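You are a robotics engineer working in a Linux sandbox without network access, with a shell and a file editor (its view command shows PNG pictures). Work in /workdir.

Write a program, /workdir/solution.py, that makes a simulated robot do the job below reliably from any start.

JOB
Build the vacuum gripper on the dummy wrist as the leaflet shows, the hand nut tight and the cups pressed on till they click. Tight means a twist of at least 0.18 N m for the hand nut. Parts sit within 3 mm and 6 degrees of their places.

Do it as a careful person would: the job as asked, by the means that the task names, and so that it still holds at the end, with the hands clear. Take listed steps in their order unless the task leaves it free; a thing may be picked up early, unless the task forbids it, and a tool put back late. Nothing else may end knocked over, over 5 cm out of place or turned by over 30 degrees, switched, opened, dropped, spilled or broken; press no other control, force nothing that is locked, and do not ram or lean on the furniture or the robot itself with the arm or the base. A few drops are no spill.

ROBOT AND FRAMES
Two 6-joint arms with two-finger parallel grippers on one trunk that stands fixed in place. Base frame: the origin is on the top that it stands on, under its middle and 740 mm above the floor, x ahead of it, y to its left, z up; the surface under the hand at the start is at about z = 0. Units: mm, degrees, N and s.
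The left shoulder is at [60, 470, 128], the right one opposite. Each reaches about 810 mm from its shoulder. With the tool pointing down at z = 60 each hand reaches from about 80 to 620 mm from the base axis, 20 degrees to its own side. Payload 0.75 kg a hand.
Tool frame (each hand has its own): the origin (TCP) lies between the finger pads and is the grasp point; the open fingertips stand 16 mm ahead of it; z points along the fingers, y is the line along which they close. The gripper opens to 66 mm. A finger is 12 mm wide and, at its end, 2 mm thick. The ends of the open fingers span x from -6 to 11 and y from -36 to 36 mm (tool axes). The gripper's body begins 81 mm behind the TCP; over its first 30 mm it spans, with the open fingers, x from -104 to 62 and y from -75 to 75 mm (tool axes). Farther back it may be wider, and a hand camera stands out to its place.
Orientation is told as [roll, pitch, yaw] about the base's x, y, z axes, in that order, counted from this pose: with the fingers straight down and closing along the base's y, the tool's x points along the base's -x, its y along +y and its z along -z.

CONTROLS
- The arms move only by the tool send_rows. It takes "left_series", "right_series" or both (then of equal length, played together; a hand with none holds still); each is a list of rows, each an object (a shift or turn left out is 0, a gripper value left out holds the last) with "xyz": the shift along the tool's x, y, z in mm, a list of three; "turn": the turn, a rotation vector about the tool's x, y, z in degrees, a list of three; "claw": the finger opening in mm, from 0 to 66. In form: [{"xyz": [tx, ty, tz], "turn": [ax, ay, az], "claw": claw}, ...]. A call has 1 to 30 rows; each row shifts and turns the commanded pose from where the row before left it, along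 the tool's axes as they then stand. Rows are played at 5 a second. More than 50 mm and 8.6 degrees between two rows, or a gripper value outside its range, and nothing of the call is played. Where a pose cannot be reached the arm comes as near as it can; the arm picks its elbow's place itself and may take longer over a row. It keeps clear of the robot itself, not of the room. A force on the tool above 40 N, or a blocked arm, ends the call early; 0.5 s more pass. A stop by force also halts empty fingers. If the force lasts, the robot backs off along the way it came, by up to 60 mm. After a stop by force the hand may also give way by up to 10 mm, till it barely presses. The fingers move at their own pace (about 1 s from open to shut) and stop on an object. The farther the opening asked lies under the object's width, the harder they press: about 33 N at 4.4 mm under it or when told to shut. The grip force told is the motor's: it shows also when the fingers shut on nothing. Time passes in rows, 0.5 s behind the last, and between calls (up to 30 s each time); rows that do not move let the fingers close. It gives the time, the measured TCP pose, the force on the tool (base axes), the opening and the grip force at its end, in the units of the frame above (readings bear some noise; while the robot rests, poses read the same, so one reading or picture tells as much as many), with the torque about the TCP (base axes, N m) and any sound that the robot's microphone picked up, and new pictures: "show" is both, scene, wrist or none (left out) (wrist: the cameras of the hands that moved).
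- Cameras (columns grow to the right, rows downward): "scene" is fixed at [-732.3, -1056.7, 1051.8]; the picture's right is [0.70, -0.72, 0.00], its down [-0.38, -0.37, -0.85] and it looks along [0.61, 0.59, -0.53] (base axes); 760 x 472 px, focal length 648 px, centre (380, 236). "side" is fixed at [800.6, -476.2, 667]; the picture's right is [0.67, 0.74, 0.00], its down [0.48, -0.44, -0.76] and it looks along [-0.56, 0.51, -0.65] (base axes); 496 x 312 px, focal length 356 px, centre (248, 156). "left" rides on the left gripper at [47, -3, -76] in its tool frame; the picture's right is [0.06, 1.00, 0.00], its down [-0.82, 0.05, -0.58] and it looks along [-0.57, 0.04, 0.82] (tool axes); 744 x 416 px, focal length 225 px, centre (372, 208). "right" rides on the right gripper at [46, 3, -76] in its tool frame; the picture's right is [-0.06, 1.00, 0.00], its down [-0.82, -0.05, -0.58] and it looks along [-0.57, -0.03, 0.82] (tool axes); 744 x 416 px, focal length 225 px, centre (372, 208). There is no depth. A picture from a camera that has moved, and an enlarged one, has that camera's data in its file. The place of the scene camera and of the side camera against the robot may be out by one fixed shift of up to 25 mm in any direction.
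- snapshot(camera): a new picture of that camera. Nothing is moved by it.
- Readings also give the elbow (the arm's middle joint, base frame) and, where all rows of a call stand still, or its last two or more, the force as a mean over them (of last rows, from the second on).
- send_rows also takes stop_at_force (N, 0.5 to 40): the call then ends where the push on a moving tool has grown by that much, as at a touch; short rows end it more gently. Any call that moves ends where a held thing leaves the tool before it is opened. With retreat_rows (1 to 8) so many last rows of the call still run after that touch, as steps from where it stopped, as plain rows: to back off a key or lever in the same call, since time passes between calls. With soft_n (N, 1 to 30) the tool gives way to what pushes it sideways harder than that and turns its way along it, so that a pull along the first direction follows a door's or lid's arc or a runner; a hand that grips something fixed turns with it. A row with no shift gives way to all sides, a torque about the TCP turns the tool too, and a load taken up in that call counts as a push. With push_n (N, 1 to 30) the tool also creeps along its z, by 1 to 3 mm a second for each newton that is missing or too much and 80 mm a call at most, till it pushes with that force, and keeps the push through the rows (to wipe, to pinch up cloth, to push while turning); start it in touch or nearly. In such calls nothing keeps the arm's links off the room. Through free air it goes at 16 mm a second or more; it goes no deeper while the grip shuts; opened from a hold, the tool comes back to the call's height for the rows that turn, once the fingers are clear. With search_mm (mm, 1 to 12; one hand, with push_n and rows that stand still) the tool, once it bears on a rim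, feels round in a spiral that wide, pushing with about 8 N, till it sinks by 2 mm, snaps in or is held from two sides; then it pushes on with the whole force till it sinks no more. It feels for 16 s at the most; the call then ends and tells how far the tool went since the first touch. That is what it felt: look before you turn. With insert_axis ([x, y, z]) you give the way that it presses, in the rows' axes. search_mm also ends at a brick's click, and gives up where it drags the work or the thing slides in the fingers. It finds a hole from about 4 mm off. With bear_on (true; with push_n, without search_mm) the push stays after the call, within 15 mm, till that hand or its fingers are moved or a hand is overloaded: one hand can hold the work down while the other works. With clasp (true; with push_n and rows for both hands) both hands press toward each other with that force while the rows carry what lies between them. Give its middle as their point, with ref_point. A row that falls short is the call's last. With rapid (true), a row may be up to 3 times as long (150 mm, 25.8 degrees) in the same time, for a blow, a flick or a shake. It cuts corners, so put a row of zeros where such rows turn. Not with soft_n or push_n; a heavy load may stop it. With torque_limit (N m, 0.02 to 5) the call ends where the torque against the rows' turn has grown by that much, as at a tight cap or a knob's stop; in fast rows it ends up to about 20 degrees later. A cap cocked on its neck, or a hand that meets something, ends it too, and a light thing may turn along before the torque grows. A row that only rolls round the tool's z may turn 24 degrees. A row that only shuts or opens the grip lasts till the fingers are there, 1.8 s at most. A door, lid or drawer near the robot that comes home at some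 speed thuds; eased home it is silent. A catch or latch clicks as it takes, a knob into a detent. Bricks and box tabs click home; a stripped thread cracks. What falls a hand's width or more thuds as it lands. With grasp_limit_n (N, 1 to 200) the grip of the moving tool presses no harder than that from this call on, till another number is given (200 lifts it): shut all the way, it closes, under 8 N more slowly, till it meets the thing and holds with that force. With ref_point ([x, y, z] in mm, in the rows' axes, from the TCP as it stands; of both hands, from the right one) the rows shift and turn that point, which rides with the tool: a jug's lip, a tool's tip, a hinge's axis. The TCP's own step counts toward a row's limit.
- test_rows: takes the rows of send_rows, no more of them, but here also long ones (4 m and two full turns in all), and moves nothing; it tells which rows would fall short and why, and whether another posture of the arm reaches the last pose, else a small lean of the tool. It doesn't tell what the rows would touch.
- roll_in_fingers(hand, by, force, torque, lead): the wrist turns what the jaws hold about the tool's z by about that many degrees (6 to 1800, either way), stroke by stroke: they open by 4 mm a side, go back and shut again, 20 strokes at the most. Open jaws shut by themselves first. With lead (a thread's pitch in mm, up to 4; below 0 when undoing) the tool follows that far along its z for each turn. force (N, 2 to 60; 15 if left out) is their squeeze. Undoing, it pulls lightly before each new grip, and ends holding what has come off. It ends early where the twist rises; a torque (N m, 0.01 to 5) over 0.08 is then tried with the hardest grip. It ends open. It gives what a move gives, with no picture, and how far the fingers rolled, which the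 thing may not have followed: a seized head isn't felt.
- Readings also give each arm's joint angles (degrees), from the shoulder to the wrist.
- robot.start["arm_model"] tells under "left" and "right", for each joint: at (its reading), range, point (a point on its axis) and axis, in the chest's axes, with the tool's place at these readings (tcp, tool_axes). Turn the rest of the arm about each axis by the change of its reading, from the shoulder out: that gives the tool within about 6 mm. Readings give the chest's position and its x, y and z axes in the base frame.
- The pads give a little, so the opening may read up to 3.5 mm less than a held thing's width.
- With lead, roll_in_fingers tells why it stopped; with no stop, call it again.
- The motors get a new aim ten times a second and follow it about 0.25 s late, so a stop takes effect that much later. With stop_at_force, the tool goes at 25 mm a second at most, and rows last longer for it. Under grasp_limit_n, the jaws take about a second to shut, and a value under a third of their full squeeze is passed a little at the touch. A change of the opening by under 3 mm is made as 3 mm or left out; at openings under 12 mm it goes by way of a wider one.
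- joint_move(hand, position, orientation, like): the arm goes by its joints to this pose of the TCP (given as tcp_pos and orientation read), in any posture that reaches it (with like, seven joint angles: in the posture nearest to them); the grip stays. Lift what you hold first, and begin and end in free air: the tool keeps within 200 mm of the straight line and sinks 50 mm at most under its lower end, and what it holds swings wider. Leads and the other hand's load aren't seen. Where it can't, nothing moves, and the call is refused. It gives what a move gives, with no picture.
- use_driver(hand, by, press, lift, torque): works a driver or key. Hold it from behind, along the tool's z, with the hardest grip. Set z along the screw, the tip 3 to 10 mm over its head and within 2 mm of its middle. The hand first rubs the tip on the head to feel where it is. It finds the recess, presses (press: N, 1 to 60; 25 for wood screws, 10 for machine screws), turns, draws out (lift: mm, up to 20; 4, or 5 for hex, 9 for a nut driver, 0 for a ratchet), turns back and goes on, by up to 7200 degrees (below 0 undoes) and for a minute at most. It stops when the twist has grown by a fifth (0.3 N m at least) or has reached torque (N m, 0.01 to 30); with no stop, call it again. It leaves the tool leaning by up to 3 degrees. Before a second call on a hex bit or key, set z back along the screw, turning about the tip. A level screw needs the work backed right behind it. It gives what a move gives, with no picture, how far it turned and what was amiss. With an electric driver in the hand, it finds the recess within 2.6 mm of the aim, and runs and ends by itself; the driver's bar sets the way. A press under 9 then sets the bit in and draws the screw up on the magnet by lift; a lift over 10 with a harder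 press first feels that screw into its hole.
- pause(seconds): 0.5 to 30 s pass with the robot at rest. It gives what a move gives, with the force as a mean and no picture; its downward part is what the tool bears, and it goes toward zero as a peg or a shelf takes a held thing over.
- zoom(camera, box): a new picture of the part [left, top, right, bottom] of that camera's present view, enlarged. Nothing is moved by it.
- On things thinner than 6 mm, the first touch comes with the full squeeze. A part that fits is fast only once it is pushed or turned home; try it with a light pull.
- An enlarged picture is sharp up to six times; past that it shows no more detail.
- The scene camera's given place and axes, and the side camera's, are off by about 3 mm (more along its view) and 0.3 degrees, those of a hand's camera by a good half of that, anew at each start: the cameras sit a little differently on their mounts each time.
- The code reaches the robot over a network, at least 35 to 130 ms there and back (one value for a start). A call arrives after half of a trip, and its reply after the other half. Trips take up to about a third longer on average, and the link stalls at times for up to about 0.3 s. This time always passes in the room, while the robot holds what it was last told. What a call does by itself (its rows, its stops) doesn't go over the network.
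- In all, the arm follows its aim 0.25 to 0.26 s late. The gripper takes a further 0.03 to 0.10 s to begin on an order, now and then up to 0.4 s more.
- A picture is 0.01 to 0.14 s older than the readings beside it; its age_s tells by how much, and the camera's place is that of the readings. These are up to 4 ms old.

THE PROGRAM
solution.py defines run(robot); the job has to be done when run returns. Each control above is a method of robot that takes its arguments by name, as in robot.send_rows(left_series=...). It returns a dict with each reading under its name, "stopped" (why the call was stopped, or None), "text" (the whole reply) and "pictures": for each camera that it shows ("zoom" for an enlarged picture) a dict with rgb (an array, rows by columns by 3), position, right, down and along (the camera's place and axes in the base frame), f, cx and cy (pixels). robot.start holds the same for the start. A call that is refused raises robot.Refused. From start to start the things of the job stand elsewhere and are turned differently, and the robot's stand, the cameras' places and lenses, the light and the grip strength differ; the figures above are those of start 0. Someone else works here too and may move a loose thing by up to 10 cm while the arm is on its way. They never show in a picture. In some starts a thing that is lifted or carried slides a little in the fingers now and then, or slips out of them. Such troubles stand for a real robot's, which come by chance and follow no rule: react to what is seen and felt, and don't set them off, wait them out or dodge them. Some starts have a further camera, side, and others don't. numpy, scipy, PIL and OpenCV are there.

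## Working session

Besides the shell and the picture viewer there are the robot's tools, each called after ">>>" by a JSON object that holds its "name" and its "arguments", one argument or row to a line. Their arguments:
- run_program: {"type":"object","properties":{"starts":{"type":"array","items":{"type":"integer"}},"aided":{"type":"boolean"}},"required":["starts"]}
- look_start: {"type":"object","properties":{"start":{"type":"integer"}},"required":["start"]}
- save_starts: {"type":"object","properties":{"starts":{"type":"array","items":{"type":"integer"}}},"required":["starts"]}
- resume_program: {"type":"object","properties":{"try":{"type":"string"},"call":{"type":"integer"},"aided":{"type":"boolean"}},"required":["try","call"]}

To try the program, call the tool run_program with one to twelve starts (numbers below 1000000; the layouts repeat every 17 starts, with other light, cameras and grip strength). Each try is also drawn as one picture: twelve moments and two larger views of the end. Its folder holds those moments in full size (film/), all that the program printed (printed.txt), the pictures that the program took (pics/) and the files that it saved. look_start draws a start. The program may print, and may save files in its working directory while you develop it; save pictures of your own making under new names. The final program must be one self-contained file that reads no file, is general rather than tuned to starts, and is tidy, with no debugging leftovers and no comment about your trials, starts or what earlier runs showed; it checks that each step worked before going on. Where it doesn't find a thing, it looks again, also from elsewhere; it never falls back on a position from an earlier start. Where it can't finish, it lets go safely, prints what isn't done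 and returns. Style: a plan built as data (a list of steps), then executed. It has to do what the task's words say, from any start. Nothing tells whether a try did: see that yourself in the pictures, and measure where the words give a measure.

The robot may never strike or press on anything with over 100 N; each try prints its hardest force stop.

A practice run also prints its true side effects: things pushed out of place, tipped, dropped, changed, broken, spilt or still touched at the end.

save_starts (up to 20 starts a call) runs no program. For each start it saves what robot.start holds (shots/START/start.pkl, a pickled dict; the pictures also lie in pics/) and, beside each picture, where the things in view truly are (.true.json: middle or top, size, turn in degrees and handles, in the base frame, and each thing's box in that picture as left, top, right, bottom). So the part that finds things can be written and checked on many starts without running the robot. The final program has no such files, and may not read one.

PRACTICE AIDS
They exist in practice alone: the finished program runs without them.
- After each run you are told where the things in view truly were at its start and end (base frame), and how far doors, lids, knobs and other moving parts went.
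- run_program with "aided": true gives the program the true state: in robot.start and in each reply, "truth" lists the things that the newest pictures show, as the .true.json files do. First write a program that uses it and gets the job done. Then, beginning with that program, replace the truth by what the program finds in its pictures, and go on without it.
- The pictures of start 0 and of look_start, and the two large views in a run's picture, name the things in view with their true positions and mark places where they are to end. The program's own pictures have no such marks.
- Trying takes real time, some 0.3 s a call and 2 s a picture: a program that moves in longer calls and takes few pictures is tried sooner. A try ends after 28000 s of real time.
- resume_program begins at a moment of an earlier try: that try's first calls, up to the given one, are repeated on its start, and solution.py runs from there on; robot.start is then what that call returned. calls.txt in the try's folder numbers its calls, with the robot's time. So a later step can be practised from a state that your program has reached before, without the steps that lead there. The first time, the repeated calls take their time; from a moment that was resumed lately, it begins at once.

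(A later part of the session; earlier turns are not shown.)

View /workdir/pics/a.png

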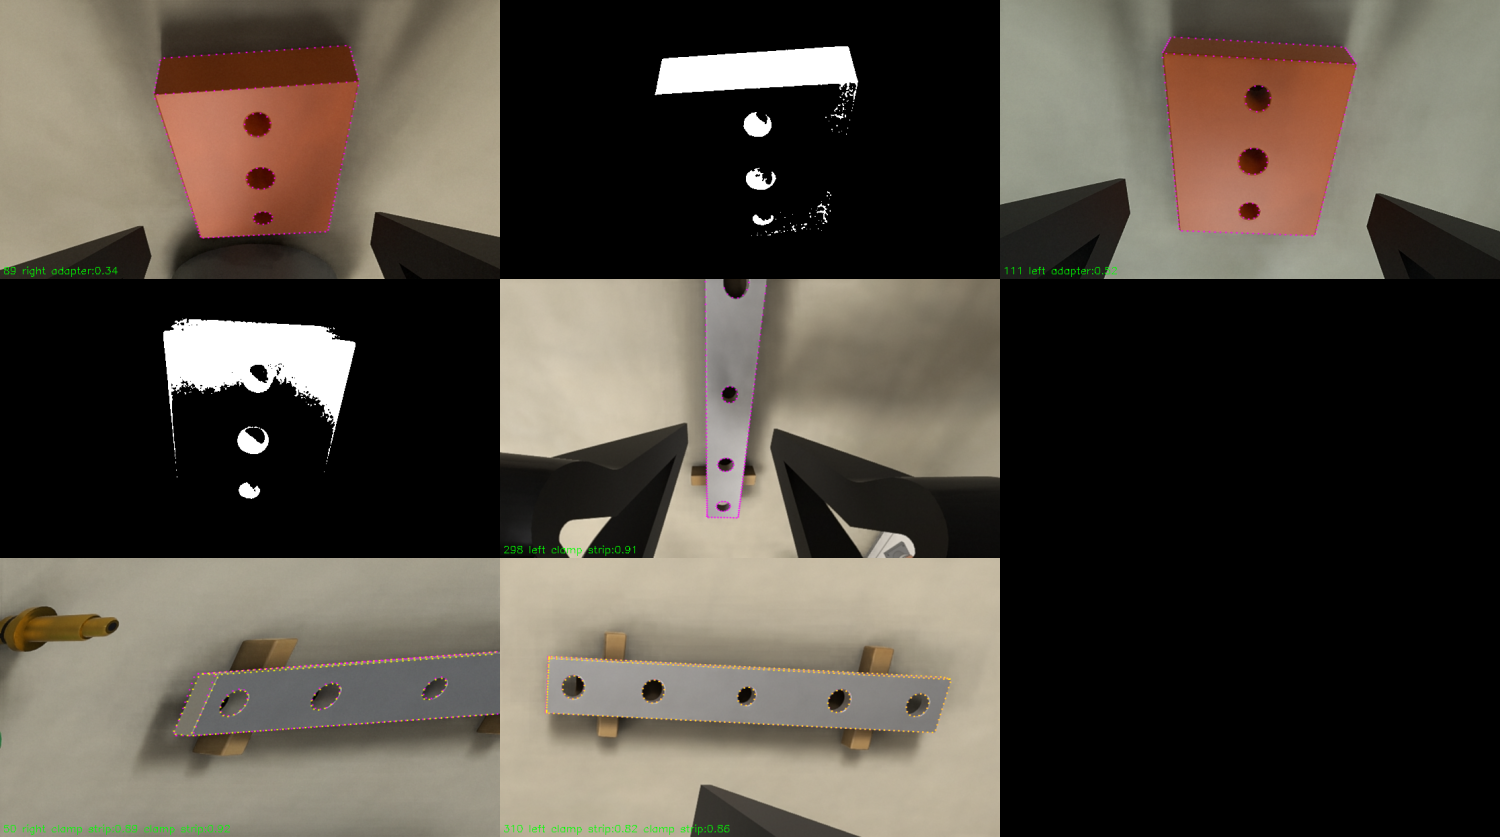

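```bash
cd /workdir; wc -l dev/p*.py dev/dbg.py; cat dev/p6_job.py
```

```text
  150 dev/p1_geom.py
  292 dev/p2_vision.py
  137 dev/p3_parts.py
  320 dev/p4_arm.py
   92 dev/p5_eyes.py
  288 dev/p6_job.py
  477 dev/p7_job.py
   16 dev/plot.py
  122 dev/dbg.py
 1894 total


# ---------------------------------------------------------------- the bench: what stands where, and getting about

CARRY_HEIGHT = 190.0
SURVEY = ((230, -24), (250, -8), (270, 9), (290, 26))


def hand_at(x, y, z, yaw=0.0, lean=0.0):
    return standing(x, y, yaw, z) @ turn(y=-lean) @ pose(TOOL_DOWN)


def clearance(T, gap, cloud):
    """The room that the hand has at this pose; its body needs more than the fingers, most at the arms' feet."""
    near = apply(inv(T), cloud[np.abs(cloud - T[:3, 3] + 90 * T[:3, 2]).max(1) < 175])
    x, y, z = apply(T, BODY.cloud).T
    feet = min(np.hypot(np.hypot(x - a, y - b), np.maximum(z - 110, 0)).min() for a, b, _ in SHOULDER.values())
    return min(hand_shape(round(gap)).distance(near), BODY.distance(near) - 5, z.min() - 5, feet - 118)


def climb(side, T, step=18.0):
    """Poses from T straight up to the carrying height."""
    height = max(CARRY_HEIGHT - T[2, 3], 0)
    poses = [raised(side, T, h) for h in np.linspace(0, height, math.ceil(height / step) + 1)[1:]]
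    return [T] + [P for P in poses if P is not None]


def assembled(mounted):
    """The dummy wrist with these parts on it, as one shape."""
    shape = Shape(25, 2.0).add(WRIST.shape)
    for kind, x in mounted:
        shape.add(kind.shape, x, kind.seat)
    return shape


class Bench:
    def __init__(self, robot):
        self.robot, self.reckoning = robot, Reckoning()
        self.arms = [Arm(robot, side, self.reckoning) for side in ("left", "right")]
        self.things, self.mounted, self.wrist_found, self.leaflet = [], [], False, None
        self.tint, self.busy, self.tried = {}, None, []

    def seat(self, kind, x):
        return self.reckoning.wrist() @ shift(x, 0, kind.seat)

    def build(self, mounted=None):
        return assembled(self.mounted if mounted is None else mounted), self.reckoning.wrist()

    def landmark(self):
        """The part of the build that the next part has to fit, and what else may hide it."""
        top = [(kind, x) for kind, x in self.mounted if kind is not ADAPTER]
        shape = Shape(80, 1.5).add(STUD) if top else Shape(40, 1.5).add(WRIST.shape)
        for kind, x in top:
            shape.add(kind.shape, x, kind.seat)
        return shape, [(kind.shape, self.seat(kind, x)) for kind, x in self.mounted if not top]

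    def scenery(self):
        robot = [(POLE, np.eye(4))] + [(ARM_FOOT, shift(*shoulder[:2])) for shoulder in SHOULDER.values()]
        return robot + ([(LEAFLET, self.leaflet)] if self.leaflet is not None else [])

    def obstacles(self, but=None, mounted=None):
        shapes = self.scenery() + [self.build(mounted)] + [(t.kind.shape, t.X) for t in self.things if t is not but]
        return np.vstack([apply(X, shape.cloud) for shape, X in shapes])

    def screens(self, arm, but=None):
        """What may hide a loose thing from this arm's camera."""
        return [arm.hand(), self.build()] + [(t.kind.shape, t.X) for t in self.things if t is not but and t.kind.round]

    def use(self, arm):
        """Make room for this arm."""
        if self.busy not in (None, arm):
            self.park(self.busy)
        self.busy = arm

    def park(self, arm):
        y = SHOULDER[arm.side][1]
        self.travel(arm, hand_at(270, 0.85 * y, 280, -0.04 * y))

    def travel(self, arm, goal):
        """Up, across by the joints (round the tall things if need be) and down."""
        arm.reading_for(goal)
        if np.linalg.norm((goal - arm.T)[:2, 3]) < 25 and apart(goal, arm.T)[1] < 15:
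            return arm.slide(goal, 18.0)
        up = [arm.reading_for(T) for T in climb(arm.side, arm.T)]
        down = [arm.reading_for(T) for T in climb(arm.side, goal)[::-1]]
        tall = np.vstack([apply(X, shape.cloud) for shape, X in self.scenery()])
        offsets, best = self.reckoning.offsets(arm.side), None
        for pull in (0, 15, 30, 45):
            via = (up[-1] + down[0]) / 2 + pull * np.array([0, -1, 0.8, 0, 0.2, 0])
            across = [a + (b - a) * s for a, b in ((up[-1], via), (via, down[0])) for s in np.linspace(0, 1, 7)[1:]]
            room = min(self.room(arm, forward(arm.side, q + offsets), tall) for q in across[1:-2])
            if best is None or room > best[0]:
                best = room, via
            if room > 25:
                break
        arm.follow(up[1:] + [best[1]] + down, pace=0.9)

    def room(self, arm, T, cloud):
        room = clearance(T, arm.gap, cloud)
        if arm.held is not None:
            room = min(room, arm.held.kind.shape.distance(apply(inv(T @ arm.in_hand), cloud)))
        return room

    def hover(self, arm, at, back, z, yaw=0.0, lean=0.0):
        """Hold the hand over a spot, drawn back toward its shoulder; whether the arm can."""
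        out = unit((at - SHOULDER[arm.side]) * (1, 1, 0))
        heading = math.degrees(math.atan2(out[1], out[0]))
        T = raised(arm.side, hand_at(*(at - back * out)[:2], z, heading + yaw, lean), 0)
        tall = np.vstack([apply(X, shape.cloud) for shape, X in self.scenery()])
        if T is None or posture(arm.side, T) is None or clearance(T, 66, tall) < 15:
            return False
        self.travel(arm, T)
        return True

    # ------------------------------------------------------------ looking

    def find_wrist(self, arm):
        """Find the dummy wrist from above, with a camera whose pose is still rough."""
        for x, lean in ((250, -2), (230, -18), (280, 14), (200, -30)):
            self.travel(arm, hand_at(x, math.copysign(150, SHOULDER[arm.side][1]), 300, 0, lean))
            view = arm.look()
            self.tint.setdefault(arm.side, table_tint(view, [arm.hand()]))
            found = []
            for pixels, _ in blobs(view, self.tint[arm.side], WRIST, open_ground(view, [arm.hand()])):
                guesses = [X for z in (-15, 10) for X in guesses_from(view, pixels, WRIST, shift(z=z))]
                found.append(locate(view, WRIST.shape, guesses, 25, (30, 30, 30, 6, 6, 8), [arm.hand()]))
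            for rough in sorted(found, key=lambda f: -f.score)[:2]:
                close = arm.look(apply(rough.X, WRIST.shape.cloud), 15)
                fit = locate(close, WRIST.shape, [rough.X], 8, (20, 20, 30, 6, 6, 6), [arm.hand()])
                if fit.score < GOOD_FIT:
                    continue
                towards = self.reckoning.x[32] if self.wrist_found else 90
                fit.X = fit.X @ turn(z=180 * (abs(wrap(yaw_of(fit.X) - towards)) > 90))
                if not self.wrist_found:
                    self.reckoning.x[30:] = fit.X[0, 3], fit.X[1, 3], yaw_of(fit.X)
                if self.reckoning.observe(arm, close, WRIST.shape, fit):
                    self.wrist_found = True
                    return
        raise Trouble("the dummy wrist was not found")

    def sight_build(self, arm, view, reach=6.0, wide=1.0, screens=()):
        """Fit the build in this picture and correct the reckoning by it; its pose, or None."""
        (shape, others), X = self.landmark(), self.reckoning.wrist()
        others += [arm.hand(), *screens] + ([(arm.held.kind.shape, arm.T @ arm.in_hand)] if arm.held else [])
        fit = locate(view, shape, [X], reach, wide * np.array([4, 4, 3, 1, 1, 1]), others)
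        if fit.score > GOOD_FIT and self.reckoning.observe(arm, view, shape, fit):
            return fit.X
        return None

    def sight_site(self, arm, x, screens=()):
        """The pose of the build, from a close look around this place on it."""
        shape, X = self.build()
        view = arm.look(apply(X, shape.cloud[np.abs(shape.cloud[:, 0] - x) < 60]), 8)
        seen = self.sight_build(arm, view, screens=screens)
        return X if seen is None else seen

    def calibrate(self):
        """Show each hand's camera the dummy wrist from several postures."""
        for arm in sorted(self.arms, key=lambda a: -abs(a.T[1, 3])):
            self.park(arm)
            arm.rest()
        for arm in self.arms:
            self.use(arm)
            self.find_wrist(arm)
            seen = 0
            for stance in ((60, 220, 0, 10), (30, 190, 70, 0), (30, 190, -70, 0), (90, 150, 0, 35), (0, 170, 0, 0)):
                if self.hover(arm, self.reckoning.wrist()[:3, 3], *stance):
                    view = arm.look(apply(self.reckoning.wrist(), WRIST.shape.cloud), 20)
                    seen += self.sight_build(arm, view, 25, 3) is not None
            if seen < 2:
                raise Trouble("the dummy wrist was not seen well enough")

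    def find_leaflet(self):
        guesses = [standing(x, y, yaw) for y in range(-350, 351, 70) for x in range(380, 621, 40)
                   for yaw in range(-24, 25, 8)]
        guesses.sort(key=lambda X: abs(X[1, 3]))
        for arm, y, lean in itertools.product(self.arms[::-1], (70, 200), (44, 34)):
            self.use(arm)
            self.travel(arm, hand_at(220, math.copysign(y, SHOULDER[arm.side][1]), 320, 0, lean))
            fit = locate(arm.look(), LEAFLET, guesses, 45, (40, 40, 6, 1, 1, 6), [arm.hand()], keep=6)
            if fit.score > 0.5:
                self.leaflet = standing(fit.X[0, 3], fit.X[1, 3], yaw_of(fit.X))
                return

    def fit_part(self, arm, view, kind, guesses, reach, spread, others, shape=None, **options):
        """Fit a part by its edges and by its colour."""
        shape, share = shape or kind.shape, COLOURS[kind.colour][-1]
        mask = colour_mask(view, self.tint[arm.side], kind.colour)

        def judge(X):
            return min(colour_match(view, mask, shape, X, arm.hand()) / share, 1.0) if share else 1.0

        return locate(view, shape, guesses, reach, spread, others, judge=judge, **options)

    def known(self, colour, at):
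        return any(t.kind.colour == colour and np.linalg.norm((t.middle - at)[:2]) < 18 + t.kind.size[0] / 4
                   for t in self.things)

    def identify(self, arm, view, pixels, kind, reach):
        """Fit a thing to a patch of a picture, in an enlarged one, in each way that it can rest."""
        best, close = Fit(None), None
        for rest in kind.rests:
            guesses = guesses_from(view, pixels, kind, rest)
            close = close or arm.look(apply(guesses[0], kind.shape.cloud), reach + 5)
            spread = (reach, reach, 5, 1.5, 1.5, 6)
            fit = self.fit_part(arm, close, kind, guesses, reach, spread, self.screens(arm), level=True)
            fit.score -= 0.04 * max(abs(fit.X[2, 3] - rest[2, 3]) - 4, 0)
            best = max(best, fit, key=lambda f: f.score)
        return best

    def scan(self, arm, kinds):
        """Add the things of these kinds that this arm's camera sees from where it is."""
        view = arm.look()
        ground = open_ground(view, [arm.hand(), self.build()] + self.scenery())
        for kind in kinds:
            for pixels, whole in blobs(view, self.tint[arm.side], kind, ground):
                points = on_level(view, pixels, 15)
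                if self.known(kind.colour, (points.min(0) + points.max(0)) / 2):
                    continue
                fit = self.identify(arm, view, pixels, kind, 20 if whole else 45)
                if fit.score > (GOOD_FIT if whole else 0.75) and not self.known(kind.colour, Thing(kind, fit.X).middle):
                    self.things.append(Thing(kind, fit.X))
                    if kind is STRIP and fit.X[2, 3] > 7 and not any(t.kind is REST for t in self.things):
                        self.things.append(Thing(REST, fit.X @ inv(STRIP.rests[0])))

    def survey(self, kinds=KINDS):
        for arm in sorted(self.arms, key=lambda a: a is not self.busy):
            self.use(arm)
            for x, lean in SURVEY:
                self.travel(arm, hand_at(x, math.copysign(200, SHOULDER[arm.side][1]), 300, 0, lean))
                self.scan(arm, kinds)

    def look_round(self, arm, kind, at):
        """Look for a thing that is not where it was, from above that spot."""
        count = len(self.things)
        for stance in ((40, 250, 0, 10), (40, 230, 90, 10), (40, 230, -90, 10)):
            if len(self.things) == count and self.hover(arm, at, *stance):
                self.scan(arm, (kind,))

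    def recheck(self, arm, thing):
        """Look closely at a thing under the hand and correct its place; whether it is still there."""
        kind, others = thing.kind, self.screens(arm, thing)
        view = arm.look(thing.cloud, 14)
        about = shift(*thing.middle)
        guesses = [about @ turn(z=a) @ inv(about) @ thing.X for a in (0, -3, 3)[:1 if kind.round else 3]]
        fit = self.fit_part(arm, view, kind, guesses, 14, (14, 14, 5, 1.5, 1.5, 6), others, level=True)
        if fit.score < GOOD_FIT:
            return False
        level = min(kind.rests, key=lambda rest: abs(rest[2, 3] - fit.X[2, 3]) + tilt_of(rest))[2, 3]
        free = refine(view, kind.shape, fit.X, (5, 5, 10, 4, 4, 4), others, reaches=(0.7, 0.5))
        thing.X = fit.X
        if (free.score > GOOD_FIT and tilt_of(free.X) < 3 and abs(free.X[2, 3] - level) < 4
                and self.reckoning.observe(arm, view, kind.shape, free, level)):
            middle = apply(free.X, (0, 0, kind.shape.middle))
            thing.X = standing(*middle[:2], yaw_of(free.X), middle[2] - kind.shape.middle)
        return True

    def sight_held(self, arm):
        """Look how the part sits in the fingers; whether it is seen there."""
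        kind, in_hand = arm.held.kind, arm.in_hand
        if kind.round:
            in_hand = in_hand @ turn(z=math.degrees(math.atan2(in_hand[1, 1], in_hand[1, 0])) - 90)
        shapes = [Squashed(kind.shape, (1, y, 1)) for y in np.arange(1.0, 0.55, -0.06)] if kind is CUP else [kind.shape]
        spot, best = shift(z=kind.grip_z), Fit(None)
        for reach, turns, keep in ((6, (0,), 3), (18, range(-80, 81, 8), 6)):
            view = arm.look(apply(arm.T @ in_hand, kind.shape.cloud), reach + 1)
            guesses = [arm.T @ in_hand @ spot @ turn(y=a) @ inv(spot) for a in turns]
            for shape in shapes:
                fit = self.fit_part(arm, view, kind, guesses, reach, (3, 2, 3, 1.5, 4, 1.5), [arm.hand()], shape, keep=keep)
                best = max(best, fit, key=lambda f: f.score)
            if best.score > 0.7:
                break
        if best.score > GOOD_FIT:
            arm.in_hand = inv(arm.T) @ best.X
        return best.score > GOOD_FIT

    def sight_seated(self, arm, kind, x):
        """The pose of a part that was let go at its place, or None."""
        for stance, reach in ((None, 5), ((30, 200, 0, 10), 15), ((30, 200, 80, 10), 15), ((30, 200, -80, 10), 15)):
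            if stance is None or self.hover(arm, self.seat(kind, x)[:3, 3], *stance):
                X = self.seat(kind, x)
                view = arm.look(apply(X, kind.shape.cloud), reach + 7)
                guesses = [shift(z=z) @ X for z in np.arange(0, kind.lift if stance or kind is NUT else 1, 6)]
                rest = self.build([part for part in self.mounted if part != (kind, x)])
                fit = self.fit_part(arm, view, kind, guesses, reach, (3, 3, 5, 3, 3, 3), [arm.hand(), rest])
                if fit.score > GOOD_FIT:
                    return fit.X
        return None
```

```bash
cd /workdir; cat dev/p7_job.py
```

```text
# ---------------------------------------------------------------- the job

ORDER = ([(ADAPTER, 0.0), (MANIFOLD, 0.0)] + [(STEM, x) for x in SOCKETS] + [(STRIP, 0.0), (NUT, 0.0)]
         + [(CUP, x) for x in SOCKETS])
LEANS = (0, 10, 20, 28, 36, 44)
ROLL_END = 155.0
TIGHT = 0.3

Move = collections.namedtuple("Move", "thing arm pick place cost room")


def still(rows):
    return [{}] * rows


def wound_back(side, T):
    """The pose with the last joint turned back for a whole stroke."""
    return T @ turn(z=-ROLL_END - inverse(side, T)[5])


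def plumb(T):
    return pose(swing(T[:3, 2], -UP) @ T[:3, :3], T[:3, 3])


def cheapest(moves):
    return min(filter(None, moves), key=lambda move: move.cost, default=None)


class Job(Bench):

    # ------------------------------------------------------------ choosing a grip

    def best_hold(self, arm, kind, X, grip, cloud, rise):
        """The cheapest hand pose for a part at X that can go straight up by rise: cost, room, pose."""
        options = []
        for spin in range(0, 360, 15 if kind.round and not lies(X) else 180):
            T = X @ turn(z=spin) @ grip
            low, high = posture(arm.side, T), posture(arm.side, shift(z=rise) @ T)
            if low is not None and high is not None and tilt_of(T) > 115:
                stretch = max(48 - min(low[2], high[2]), 0) + max(20 - min(low[4], high[4]), 0)
                repeats = sum(np.less(apart(T, before), (15, 20)).all() for before in self.tried)
                options.append((0.15 * stretch + 0.03 * abs(low[3]) + 0.006 * abs(low[5]) + 3 * repeats, T))
        best = (math.inf, -math.inf, None)
        cloud = cloud[np.abs(cloud - X[:3, 3] - 100 * UP).max(1) < 300]
        for cost, T in sorted(options, key=lambda option: option[0]):
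            if cost > best[0]:
                break
            room = math.inf
            for P in climb(arm.side, T, 24.0):
                room = min(room, clearance(P, kind.opening, cloud))
                if room < 1:
                    break
            cost += 0.06 * max(14 - room, 0) ** 2
            if room >= 1 and cost < best[0]:
                best = cost, room, T
        return best

    def plan_move(self, thing, X, rise=20.0, mounted=None, leans=LEANS):
        """The cheapest arm and grip that take a thing from where it is to X, or None."""
        kind, best = thing.kind, None
        cloud = self.obstacles(thing, mounted)
        above = apply(inv(thing.X), cloud[cloud[:, 2] > thing.cloud[:, 2].max()])
        if thing.upright and kind.shape.distance(above * (1, 1, 0.05)) < 1:
            return None
        tilts = tilt_of(thing.X), tilt_of(X)
        if max(tilts) > 30:
            leans = [np.mean(tilts) + more for more in (0, -5, 5, -10, 10)]
        for across, lean, sign, arm in itertools.product((0, 90) if kind is ADAPTER else (0,), leans, (1, -1), self.arms):
            slants = [abs(tilt - lean) for tilt in tilts]
            depth = min(kind.deepest(thing.X, slants[0]), kind.deepest(X, slants[1]))
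            cost = 0.025 * (sum(slants) + 2 * across)
            if depth < 0.5 or lean == 0 > sign or best and cost > best.cost:
                continue
            grip = turn(z=across) @ kind.grip(sign * lean, depth)
            taking, room, pick = self.best_hold(arm, kind, thing.X, grip, cloud, 20)
            if pick is None or best and cost + taking > best.cost:
                continue
            putting, _, place = self.best_hold(arm, kind, X, grip, cloud, rise)
            if place is not None and not (best and cost + taking + putting > best.cost):
                best = Move(thing, arm, pick, place, cost + taking + putting, room)
        return best

    def plan_mount(self, thing, x, mounted=None, leaning=False):
        """A round part is fitted with plumb fingers if at all possible: a leaning wrist gives way under a push."""
        kind = thing.kind
        if not thing.upright:
            return None
        leans = LEANS if not kind.round or leaning and kind is not NUT else (0,)
        move = self.plan_move(thing, self.seat(kind, x), kind.lift + 16, mounted, leans)
        return move._replace(place=wound_back(move.arm.side, move.place)) if move and kind is NUT else move

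    def choose(self, kind, x):
        """The best loose part for this place; looks for one, or stands one up within reach, if need be."""
        for _ in range(5):
            loose = [thing for thing in self.things if thing.kind is kind]
            move = cheapest(self.plan_mount(thing, x) for thing in loose)
            if not loose:
                self.survey((kind,))
            elif move or not any(self.move_aside(thing, x) for thing in loose):
                move = move or cheapest(self.plan_mount(thing, x, leaning=True) for thing in loose)
                if move:
                    return move
                self.make_room(loose[0])
        raise Trouble("no %s was found within reach" % kind.name)

    # ------------------------------------------------------------ taking a part and putting it down

    def take(self, move):
        arm, thing, kind = move.arm, move.thing, move.thing.kind
        in_hand = inv(move.pick) @ thing.X
        self.tried.append(move.pick)
        self.use(arm)
        arm.claw(kind.opening)
        self.travel(arm, raised(arm.side, move.pick, thing.cloud[:, 2].max() - move.pick[2, 3] + FINGERTIP + 22))
        was = thing.middle
        there = self.recheck(arm, thing)
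        if not there or np.linalg.norm(thing.middle - was) > 6 + move.room / 2:
            if not there:
                self.things.remove(thing)
                self.look_round(arm, kind, was)
            raise Trouble("the %s is no longer where it was" % kind.name)
        grip = thing.X @ inv(in_hand)
        over = raised(arm.side, grip, arm.T[2, 3] - grip[2, 3] - 8)
        arm.follow(arm.line(over) + arm.line(shift(z=10) @ grip, 8.0, over))
        arm.sink(grip, (4, 0))
        arm.settle(grip, in_hand @ shift(z=kind.grip_z), (1.5, 1.5, 1.2, 1.2, 2.0), 2)
        arm.held, arm.in_hand = thing, inv(arm.T) @ thing.X
        self.things.remove(thing)
        arm.claw(0)
        if not self.grips(arm):
            raise Trouble("the %s was not gripped" % kind.name)
        arm.rise(15)

    def grips(self, arm):
        kind = arm.held.kind
        return (0.45 if kind is CUP else 0.7) * kind.width - 2 < arm.gap < kind.width + 2

    def tool_for(self, arm, X, like):
        """The tool pose that brings the held part to X, spun about the part's axis to be near the pose like."""
        spin = yaw_of(inv(X) @ like @ arm.in_hand)
        return X @ turn(z=spin if arm.held.kind.round else 180 * round(spin / 180)) @ inv(arm.in_hand)

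    def let_go(self, arm, rise):
        arm.claw(arm.held.kind.opening)
        arm.held = None
        arm.rise(rise)

    def set_down(self, arm, X, place):
        """Stand the held part on the table at X."""
        thing = arm.held
        self.travel(arm, raised(arm.side, place, 30))
        self.sight_held(arm)
        goal = self.tool_for(arm, X, place)
        arm.sink(goal, (12, 5))
        arm.settle(goal, arm.in_hand, (4, 4, 1, 1, 3), 2)
        arm.lower(goal)
        arm.ease()
        thing.X = shift(*(arm.T @ arm.in_hand - X)[:2, 3]) @ X
        self.things.append(thing)
        self.let_go(arm, thing.cloud[:, 2].max() + 15)
        if not self.recheck(arm, thing):
            self.things.remove(thing)
            self.look_round(arm, thing.kind, thing.middle)

    def bare_spots(self, thing):
        """Places on the table with room for this thing, the handiest first."""
        cloud = self.obstacles(thing, ORDER)
        spots = np.array(list(itertools.product(range(120, 421, 20), range(-360, 361, 20))), float)
        room = cKDTree(cloud[cloud[:, 2] < 150, :2]).query(spots)[0] - thing.kind.size[0] / 2
        cost = (np.linalg.norm(spots - thing.X[:2, 3], axis=1) + 8 * np.maximum(60 - room, 0)
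                + np.linalg.norm(spots - self.reckoning.wrist()[:2, 3], axis=1))
        return [spots[k] for k in np.argsort(cost) if room[k] > min(25, room.max() - 5)]

    def move_aside(self, thing, x):
        """Move a part to a bare spot, and upright or one step nearer to that, so that it can go on to its place."""
        kind, spots = thing.kind, self.bare_spots(thing)
        goals = [standing(*spot, yaw_of(thing.X)) for spot in spots[:120:3] if tilt_of(thing.X) < 150]
        if not thing.upright:
            goals = goals[::3] + [standing(*spot, yaw) @ kind.rests[1] for spot in spots[:90:9] for yaw in range(0, 360, 45)]
        best = None
        for number, X in enumerate(goals):
            if best and best[0] < 0.15 * number + 1:
                break
            move = self.plan_move(thing, X)
            if move is None:
                continue
            was, thing.X = thing.X, X
            if thing.upright:
                onward = self.plan_mount(thing, x, ORDER[:ORDER.index((kind, x))])
            else:
                onward = self.plan_move(thing, standing(*thing.middle[:2]))
            thing.X = was
            if onward and onward.room > (10 if kind.round and not lies(X) else 2):
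                cost = move.cost + onward.cost + 0.15 * number
                best = best if best and best[0] < cost else (cost, move, X)
        if best:
            _, move, X = best
            self.take(move)
            self.set_down(move.arm, X, move.place)
        return bool(best)

    def next_place(self, thing):
        """The nearest of the free places for this kind of part."""
        free = [x for kind, x in ORDER if kind is thing.kind and (kind, x) not in self.mounted]
        return min(free, key=lambda x: np.linalg.norm(self.seat(thing.kind, x)[:3, 3] - thing.middle))

    def make_room(self, thing):
        """Move a small neighbour away from a part that the hand cannot get at."""
        def gap(other):
            return thing.kind.shape.distance(apply(inv(thing.X), other.cloud))

        near = sorted((t for t in self.things if t.kind.round and t is not thing and gap(t) < 45), key=gap)
        if not any(self.move_aside(t, self.next_place(t)) for t in near):
            self.things = []
            self.survey()
            raise Trouble("the %s cannot be reached" % thing.kind.name)

    def clear_site(self):
        """Move away the small parts that the build would come to overhang or crowd."""
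        def in_the_way(thing):
            along, across, _ = np.abs(apply(inv(self.reckoning.wrist()), thing.cloud)).min(0)
            return thing.kind.round and along < 125 and across < 32

        for _ in range(8):
            if not any(self.move_aside(t, self.next_place(t)) for t in self.things[:] if in_the_way(t)):
                return

    # ------------------------------------------------------------ fitting a part

    def height(self, arm, goal):
        """How far the held part is above its seat."""
        return (arm.T @ arm.in_hand)[2, 3] - (goal @ arm.in_hand)[2, 3]

    def astray(self, arm, goal):
        """How far the held part is beside its seat."""
        return np.linalg.norm(((arm.T - goal) @ arm.in_hand)[:2, 3])

    def line_up(self, move, x):
        """Bring the part just over its first touch, by sight; the tool's pose with the part seated."""
        arm, kind = move.arm, move.thing.kind
        view_from = shift(z=kind.lift + 18) @ self.tool_for(arm, self.seat(kind, x), move.place)
        if not kind.round:
            aside = self.reckoning.wrist()[:3, 1] * (kind.width / 2 + 38)
            view_from = shift(*aside * -np.sign(aside[0])) @ view_from
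        self.travel(arm, raised(arm.side, view_from, 0))
        if not self.sight_held(arm) or tilt_of(move.place @ arm.in_hand) > (8 if kind is NUT else 12):
            raise Trouble("the %s has shifted in the fingers" % kind.name)
        X = self.sight_site(arm, x)
        entry = apply(X, (x, 0, kind.seat + kind.lift))
        goal = self.tool_for(arm, standing(*entry[:2], yaw_of(X), entry[2] - kind.lift), move.place)
        arm.slide(shift(z=kind.lift + 18) @ goal)
        arm.sink(goal, kind.lift + np.array([12, 7, 4]))
        arm.settle(goal, arm.in_hand, (0.8, 0.8, 1.0, 1.0, 0.7))
        return goal

    def slip_on(self, arm, goal, play):
        """Lower the part lightly, and feel for the hole where it stops; whether it came within play of its seat."""
        kind = arm.held.kind
        arm.lower(goal, kind.lift - 5)
        if self.height(arm, goal) > play:
            arm.press(9, still(3), search_mm=3)
        if not kind.round and play < self.height(arm, goal) < kind.lift - 6:
            up = arm.T[:3, :3].T @ UP
            arm.press(7, [{"turn": (up * a).tolist()} for a in [0.5] * 6 + [-0.5] * 12 + [0.5] * 6 + [0] * 6])
        return self.height(arm, goal) < play and self.astray(arm, goal) < 4.5

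    def click_on(self, arm, goal):
        """Push the held cup harder and harder till it clicks or the fingers slide; whether it is on its stem."""
        if not self.slip_on(arm, goal, 3.5):
            return False
        on_stem = (arm.T @ arm.in_hand - goal @ arm.in_hand)[:2, 3]
        for force in (12, 18, 23, 28):
            if not arm.heard and self.height(arm, goal) > -6 and self.astray(arm, goal) < 6:
                arm.bear(shift(*on_stem, self.height(arm, goal)) @ goal, arm.in_hand, force)
        arm.ease()
        return bool(arm.heard) or self.sight_held(arm) and self.astray(arm, goal) < 4 and tilt_of(arm.T @ arm.in_hand) < 8

    def press_cup(self, arm, X):
        """Press with the fingertips on a cup that sits on its stem, till it clicks."""
        tip = shift(CUP.pad, 0, FINGERTIP)
        goal = pose(plumb(arm.T)[:3, :3], apply(X, (0, 0, CUP.size[2]))) @ inv(tip)
        arm.claw(14)
        self.travel(arm, shift(z=18) @ goal)
        arm.sink(goal, (10, 4))
        arm.settle(goal, tip, (1, 1, 1, 1, 5))
        arm.lower(goal)
        for force in (16, 22, 27, 32):
            if not arm.heard and arm.over(goal) > -8:
                arm.bear(shift(z=arm.over(goal)) @ goal, tip, force)
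        arm.ease()
        arm.rise(30)
        arm.claw(CUP.opening)

    def start_nut(self, arm, goal, feel):
        """Set the nut on the stud and give it a first turn; whether it then holds against a light pull."""
        arm.lower(goal)
        if feel:
            arm.press(4, still(3), search_mm=2)
            arm.sink(arm.T, (-5,), free=False)
        arm.roll(ROLL_END)
        before = self.height(arm, goal)
        arm.slide(shift(z=7) @ arm.T, 2.0, free=False)
        return self.height(arm, goal) - before < 4

    def sits(self, kind, x, X):
        """Whether a part at X is at its place; the nut may still be high on the stud."""
        off = (X - self.seat(kind, x)) @ (0, 0, kind.shape.middle, 1)
        return math.hypot(*off[:2]) < 4.5 and off[2] < (10 if kind is NUT else 3.5) and tilt_of(X) < 6

    def mount(self, kind, x):
        """Take a part, fit it at its place, let go and see that it sits."""
        move = self.choose(kind, x)
        arm = move.arm
        self.take(move)
        for attempt in range(6):
            goal = self.line_up(move, x)
            arm.heard = ""
            if kind is NUT:
                on = self.start_nut(arm, goal, attempt % 2)
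            else:
                on = self.click_on(arm, goal) if kind is CUP else self.slip_on(arm, goal, 2.5)
            arm.ease()
            if on:
                break
            arm.rise(kind.lift + 20 - self.height(arm, goal))
        else:
            raise Trouble("the %s does not go on" % kind.name)
        self.let_go(arm, kind.size[2] + 20)
        X = self.sight_seated(arm, kind, x)
        if X is not None and kind is CUP and not arm.heard:
            self.press_cup(arm, X)
            X = self.sight_seated(arm, kind, x)
        if X is not None and not self.sits(kind, x, X):
            self.sight_site(arm, x, [(kind.shape, X)])
            X = self.sight_seated(arm, kind, x)
        if X is None:
            self.look_round(arm, kind, self.seat(kind, x)[:3, 3])
            raise Trouble("the %s is not at its place" % kind.name)
        if not self.sits(kind, x, X) or kind is CUP and not arm.heard:
            self.things.append(Thing(kind, X))
            raise Trouble("the %s does not sit right" % kind.name)
        self.mounted.append((kind, x))

    def turn_nut(self, arm, at):
        """Run the nut down stroke by stroke, then turn on in small steps till it is tight."""
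        snug = False
        for _ in range(16):
            arm.roll(-ROLL_END)
            for _ in range(2):
                if np.linalg.norm(arm.T[:3, 3] - at) > 2.2:
                    arm.slide(pose(plumb(arm.T)[:3, :3], at), 3.0)
            arm.claw(0)
            if abs(arm.gap - NUT.width) > 5:
                raise Trouble("the hand nut is not between the fingers")
            if snug or arm.roll(ROLL_END, 16.0, torque_limit=0.12):
                twists = [0.0]
                while len(twists) < 30 and arm.aim[5] < ROLL_END + 10:
                    arm.roll(arm.aim[5] + 3)
                    twists.append(arm.twisting())
                    if min(twists[-2:]) > TIGHT:
                        return
            snug = arm.twisting() > 0.12
            arm.claw(NUT.opening)
        raise Trouble("the hand nut does not get tight")

    def tighten(self):
        """Screw the started nut down till it is tight, and see that it then sits on the strip."""
        if (NUT, 0) not in self.mounted:
            self.mount(NUT, 0.0)
        cloud, grip = self.obstacles(mounted=ORDER[:ORDER.index((NUT, 0))]), NUT.grip(0, 3.0)
        holds = [(self.best_hold(arm, NUT, self.seat(NUT, 0), grip, cloud, 25), arm) for arm in self.arms]
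        (_, _, T), arm = min(holds, key=lambda hold: hold[0][0])
        self.use(arm)
        arm.claw(NUT.opening)
        self.travel(arm, raised(arm.side, wound_back(arm.side, T), 36))
        X = self.sight_seated(arm, NUT, 0)
        if X is None:
            self.mounted.remove((NUT, 0))
            raise Trouble("the hand nut is not on the stud")
        T = wound_back(arm.side, pose(T[:3, :3], (*X[:2, 3], T[2, 3])))
        self.travel(arm, shift(z=22) @ T)
        arm.sink(T, (10, 4, 0))
        self.turn_nut(arm, T[:3, 3])
        arm.ease()
        arm.claw(NUT.opening)
        arm.rise(38)
        self.sight_site(arm, 0)
        X = self.sight_seated(arm, NUT, 0)
        if X is None or X[2, 3] > NUT.seat + 2.5:
            raise Trouble("the hand nut is not down on the strip")

    # ------------------------------------------------------------ after trouble

    def put_away(self, arm):
        """Put the held part on a bare spot: upright or, failing that, as it hangs in the fingers."""
        thing, kind = arm.held, arm.held.kind
        self.sight_held(arm)
        hanging = pose(TOOL_DOWN) @ arm.in_hand
        lowest = min(apply(hanging, kind.shape.cloud)[:, 2].min(), -FINGERTIP - 2)
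        cloud, spots = self.obstacles(), self.bare_spots(thing)[:200:4]
        for rest, spot in itertools.product((np.eye(4), shift(z=-lowest) @ hanging), spots):
            for yaw in (yaw_of(thing.X),) if kind.size[0] > 150 else (0, 45, 90, 135):
                X = standing(*spot, yaw) @ rest
                place = self.best_hold(arm, kind, X, inv(arm.in_hand), cloud, 30)[2]
                if place is not None:
                    return self.set_down(arm, X, place)
        raise Trouble("there is no room to put the %s down" % kind.name)

    def recover(self):
        """Get the working hand empty and clear."""
        arm = self.busy
        if arm is None:
            return
        arm.rest()
        thing, at = arm.held, arm.T[:3, 3]
        up = max(CARRY_HEIGHT - 30 - at[2], 5)
        if thing is None:
            if arm.squeezing:
                arm.claw(min(arm.gap + 14, 66))
        elif self.grips(arm):
            arm.rise(up)
            self.put_away(arm)
        else:
            self.let_go(arm, up)
            self.look_round(arm, thing.kind, at)

    def clear_hands(self):
        for arm in sorted(self.arms, key=lambda a: a is not self.busy):
            self.park(arm)


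Step = collections.namedtuple("Step", "name action arguments")

def fitting(kind, x=0.0):
    return Step("fit the %s" % kind.name + (" at %+.0f mm" % x if x else ""), Job.mount, (kind, x))


PLAN = [Step("find the dummy wrist", Job.calibrate, ()),
        Step("find the leaflet", Job.find_leaflet, ()),
        Step("find the parts", Job.survey, ()),
        Step("clear the site", Job.clear_site, ()),
        fitting(ADAPTER),
        fitting(MANIFOLD),
        *[fitting(STEM, x) for x in SOCKETS],
        fitting(STRIP),
        fitting(NUT),
        Step("tighten the hand nut", Job.tighten, ()),
        *[fitting(CUP, x) for x in SOCKETS],
        Step("clear the hands", Job.clear_hands, ())]


def carry_out(job, step, tries=6):
    """Do a step, starting it afresh after trouble; whether it got done."""
    troubled = False
    for _ in range(tries):
        try:
            if troubled:
                job.recover()
            step.action(job, *step.arguments)
            return True
        except (Trouble, job.robot.Refused) as trouble:
            print("%s: %s" % (step.name, trouble))
            troubled = True
    return False


def run(robot):
    job = Job(robot)
    for number, step in enumerate(PLAN):
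        if not carry_out(job, step):
            carry_out(job, Step("let go", Job.recover, ()), 2)
            carry_out(job, PLAN[-1], 2)
            print("Not done:", "; ".join(left.name for left in PLAN[number:-1]))
            return
    print("The vacuum gripper is built.")
```

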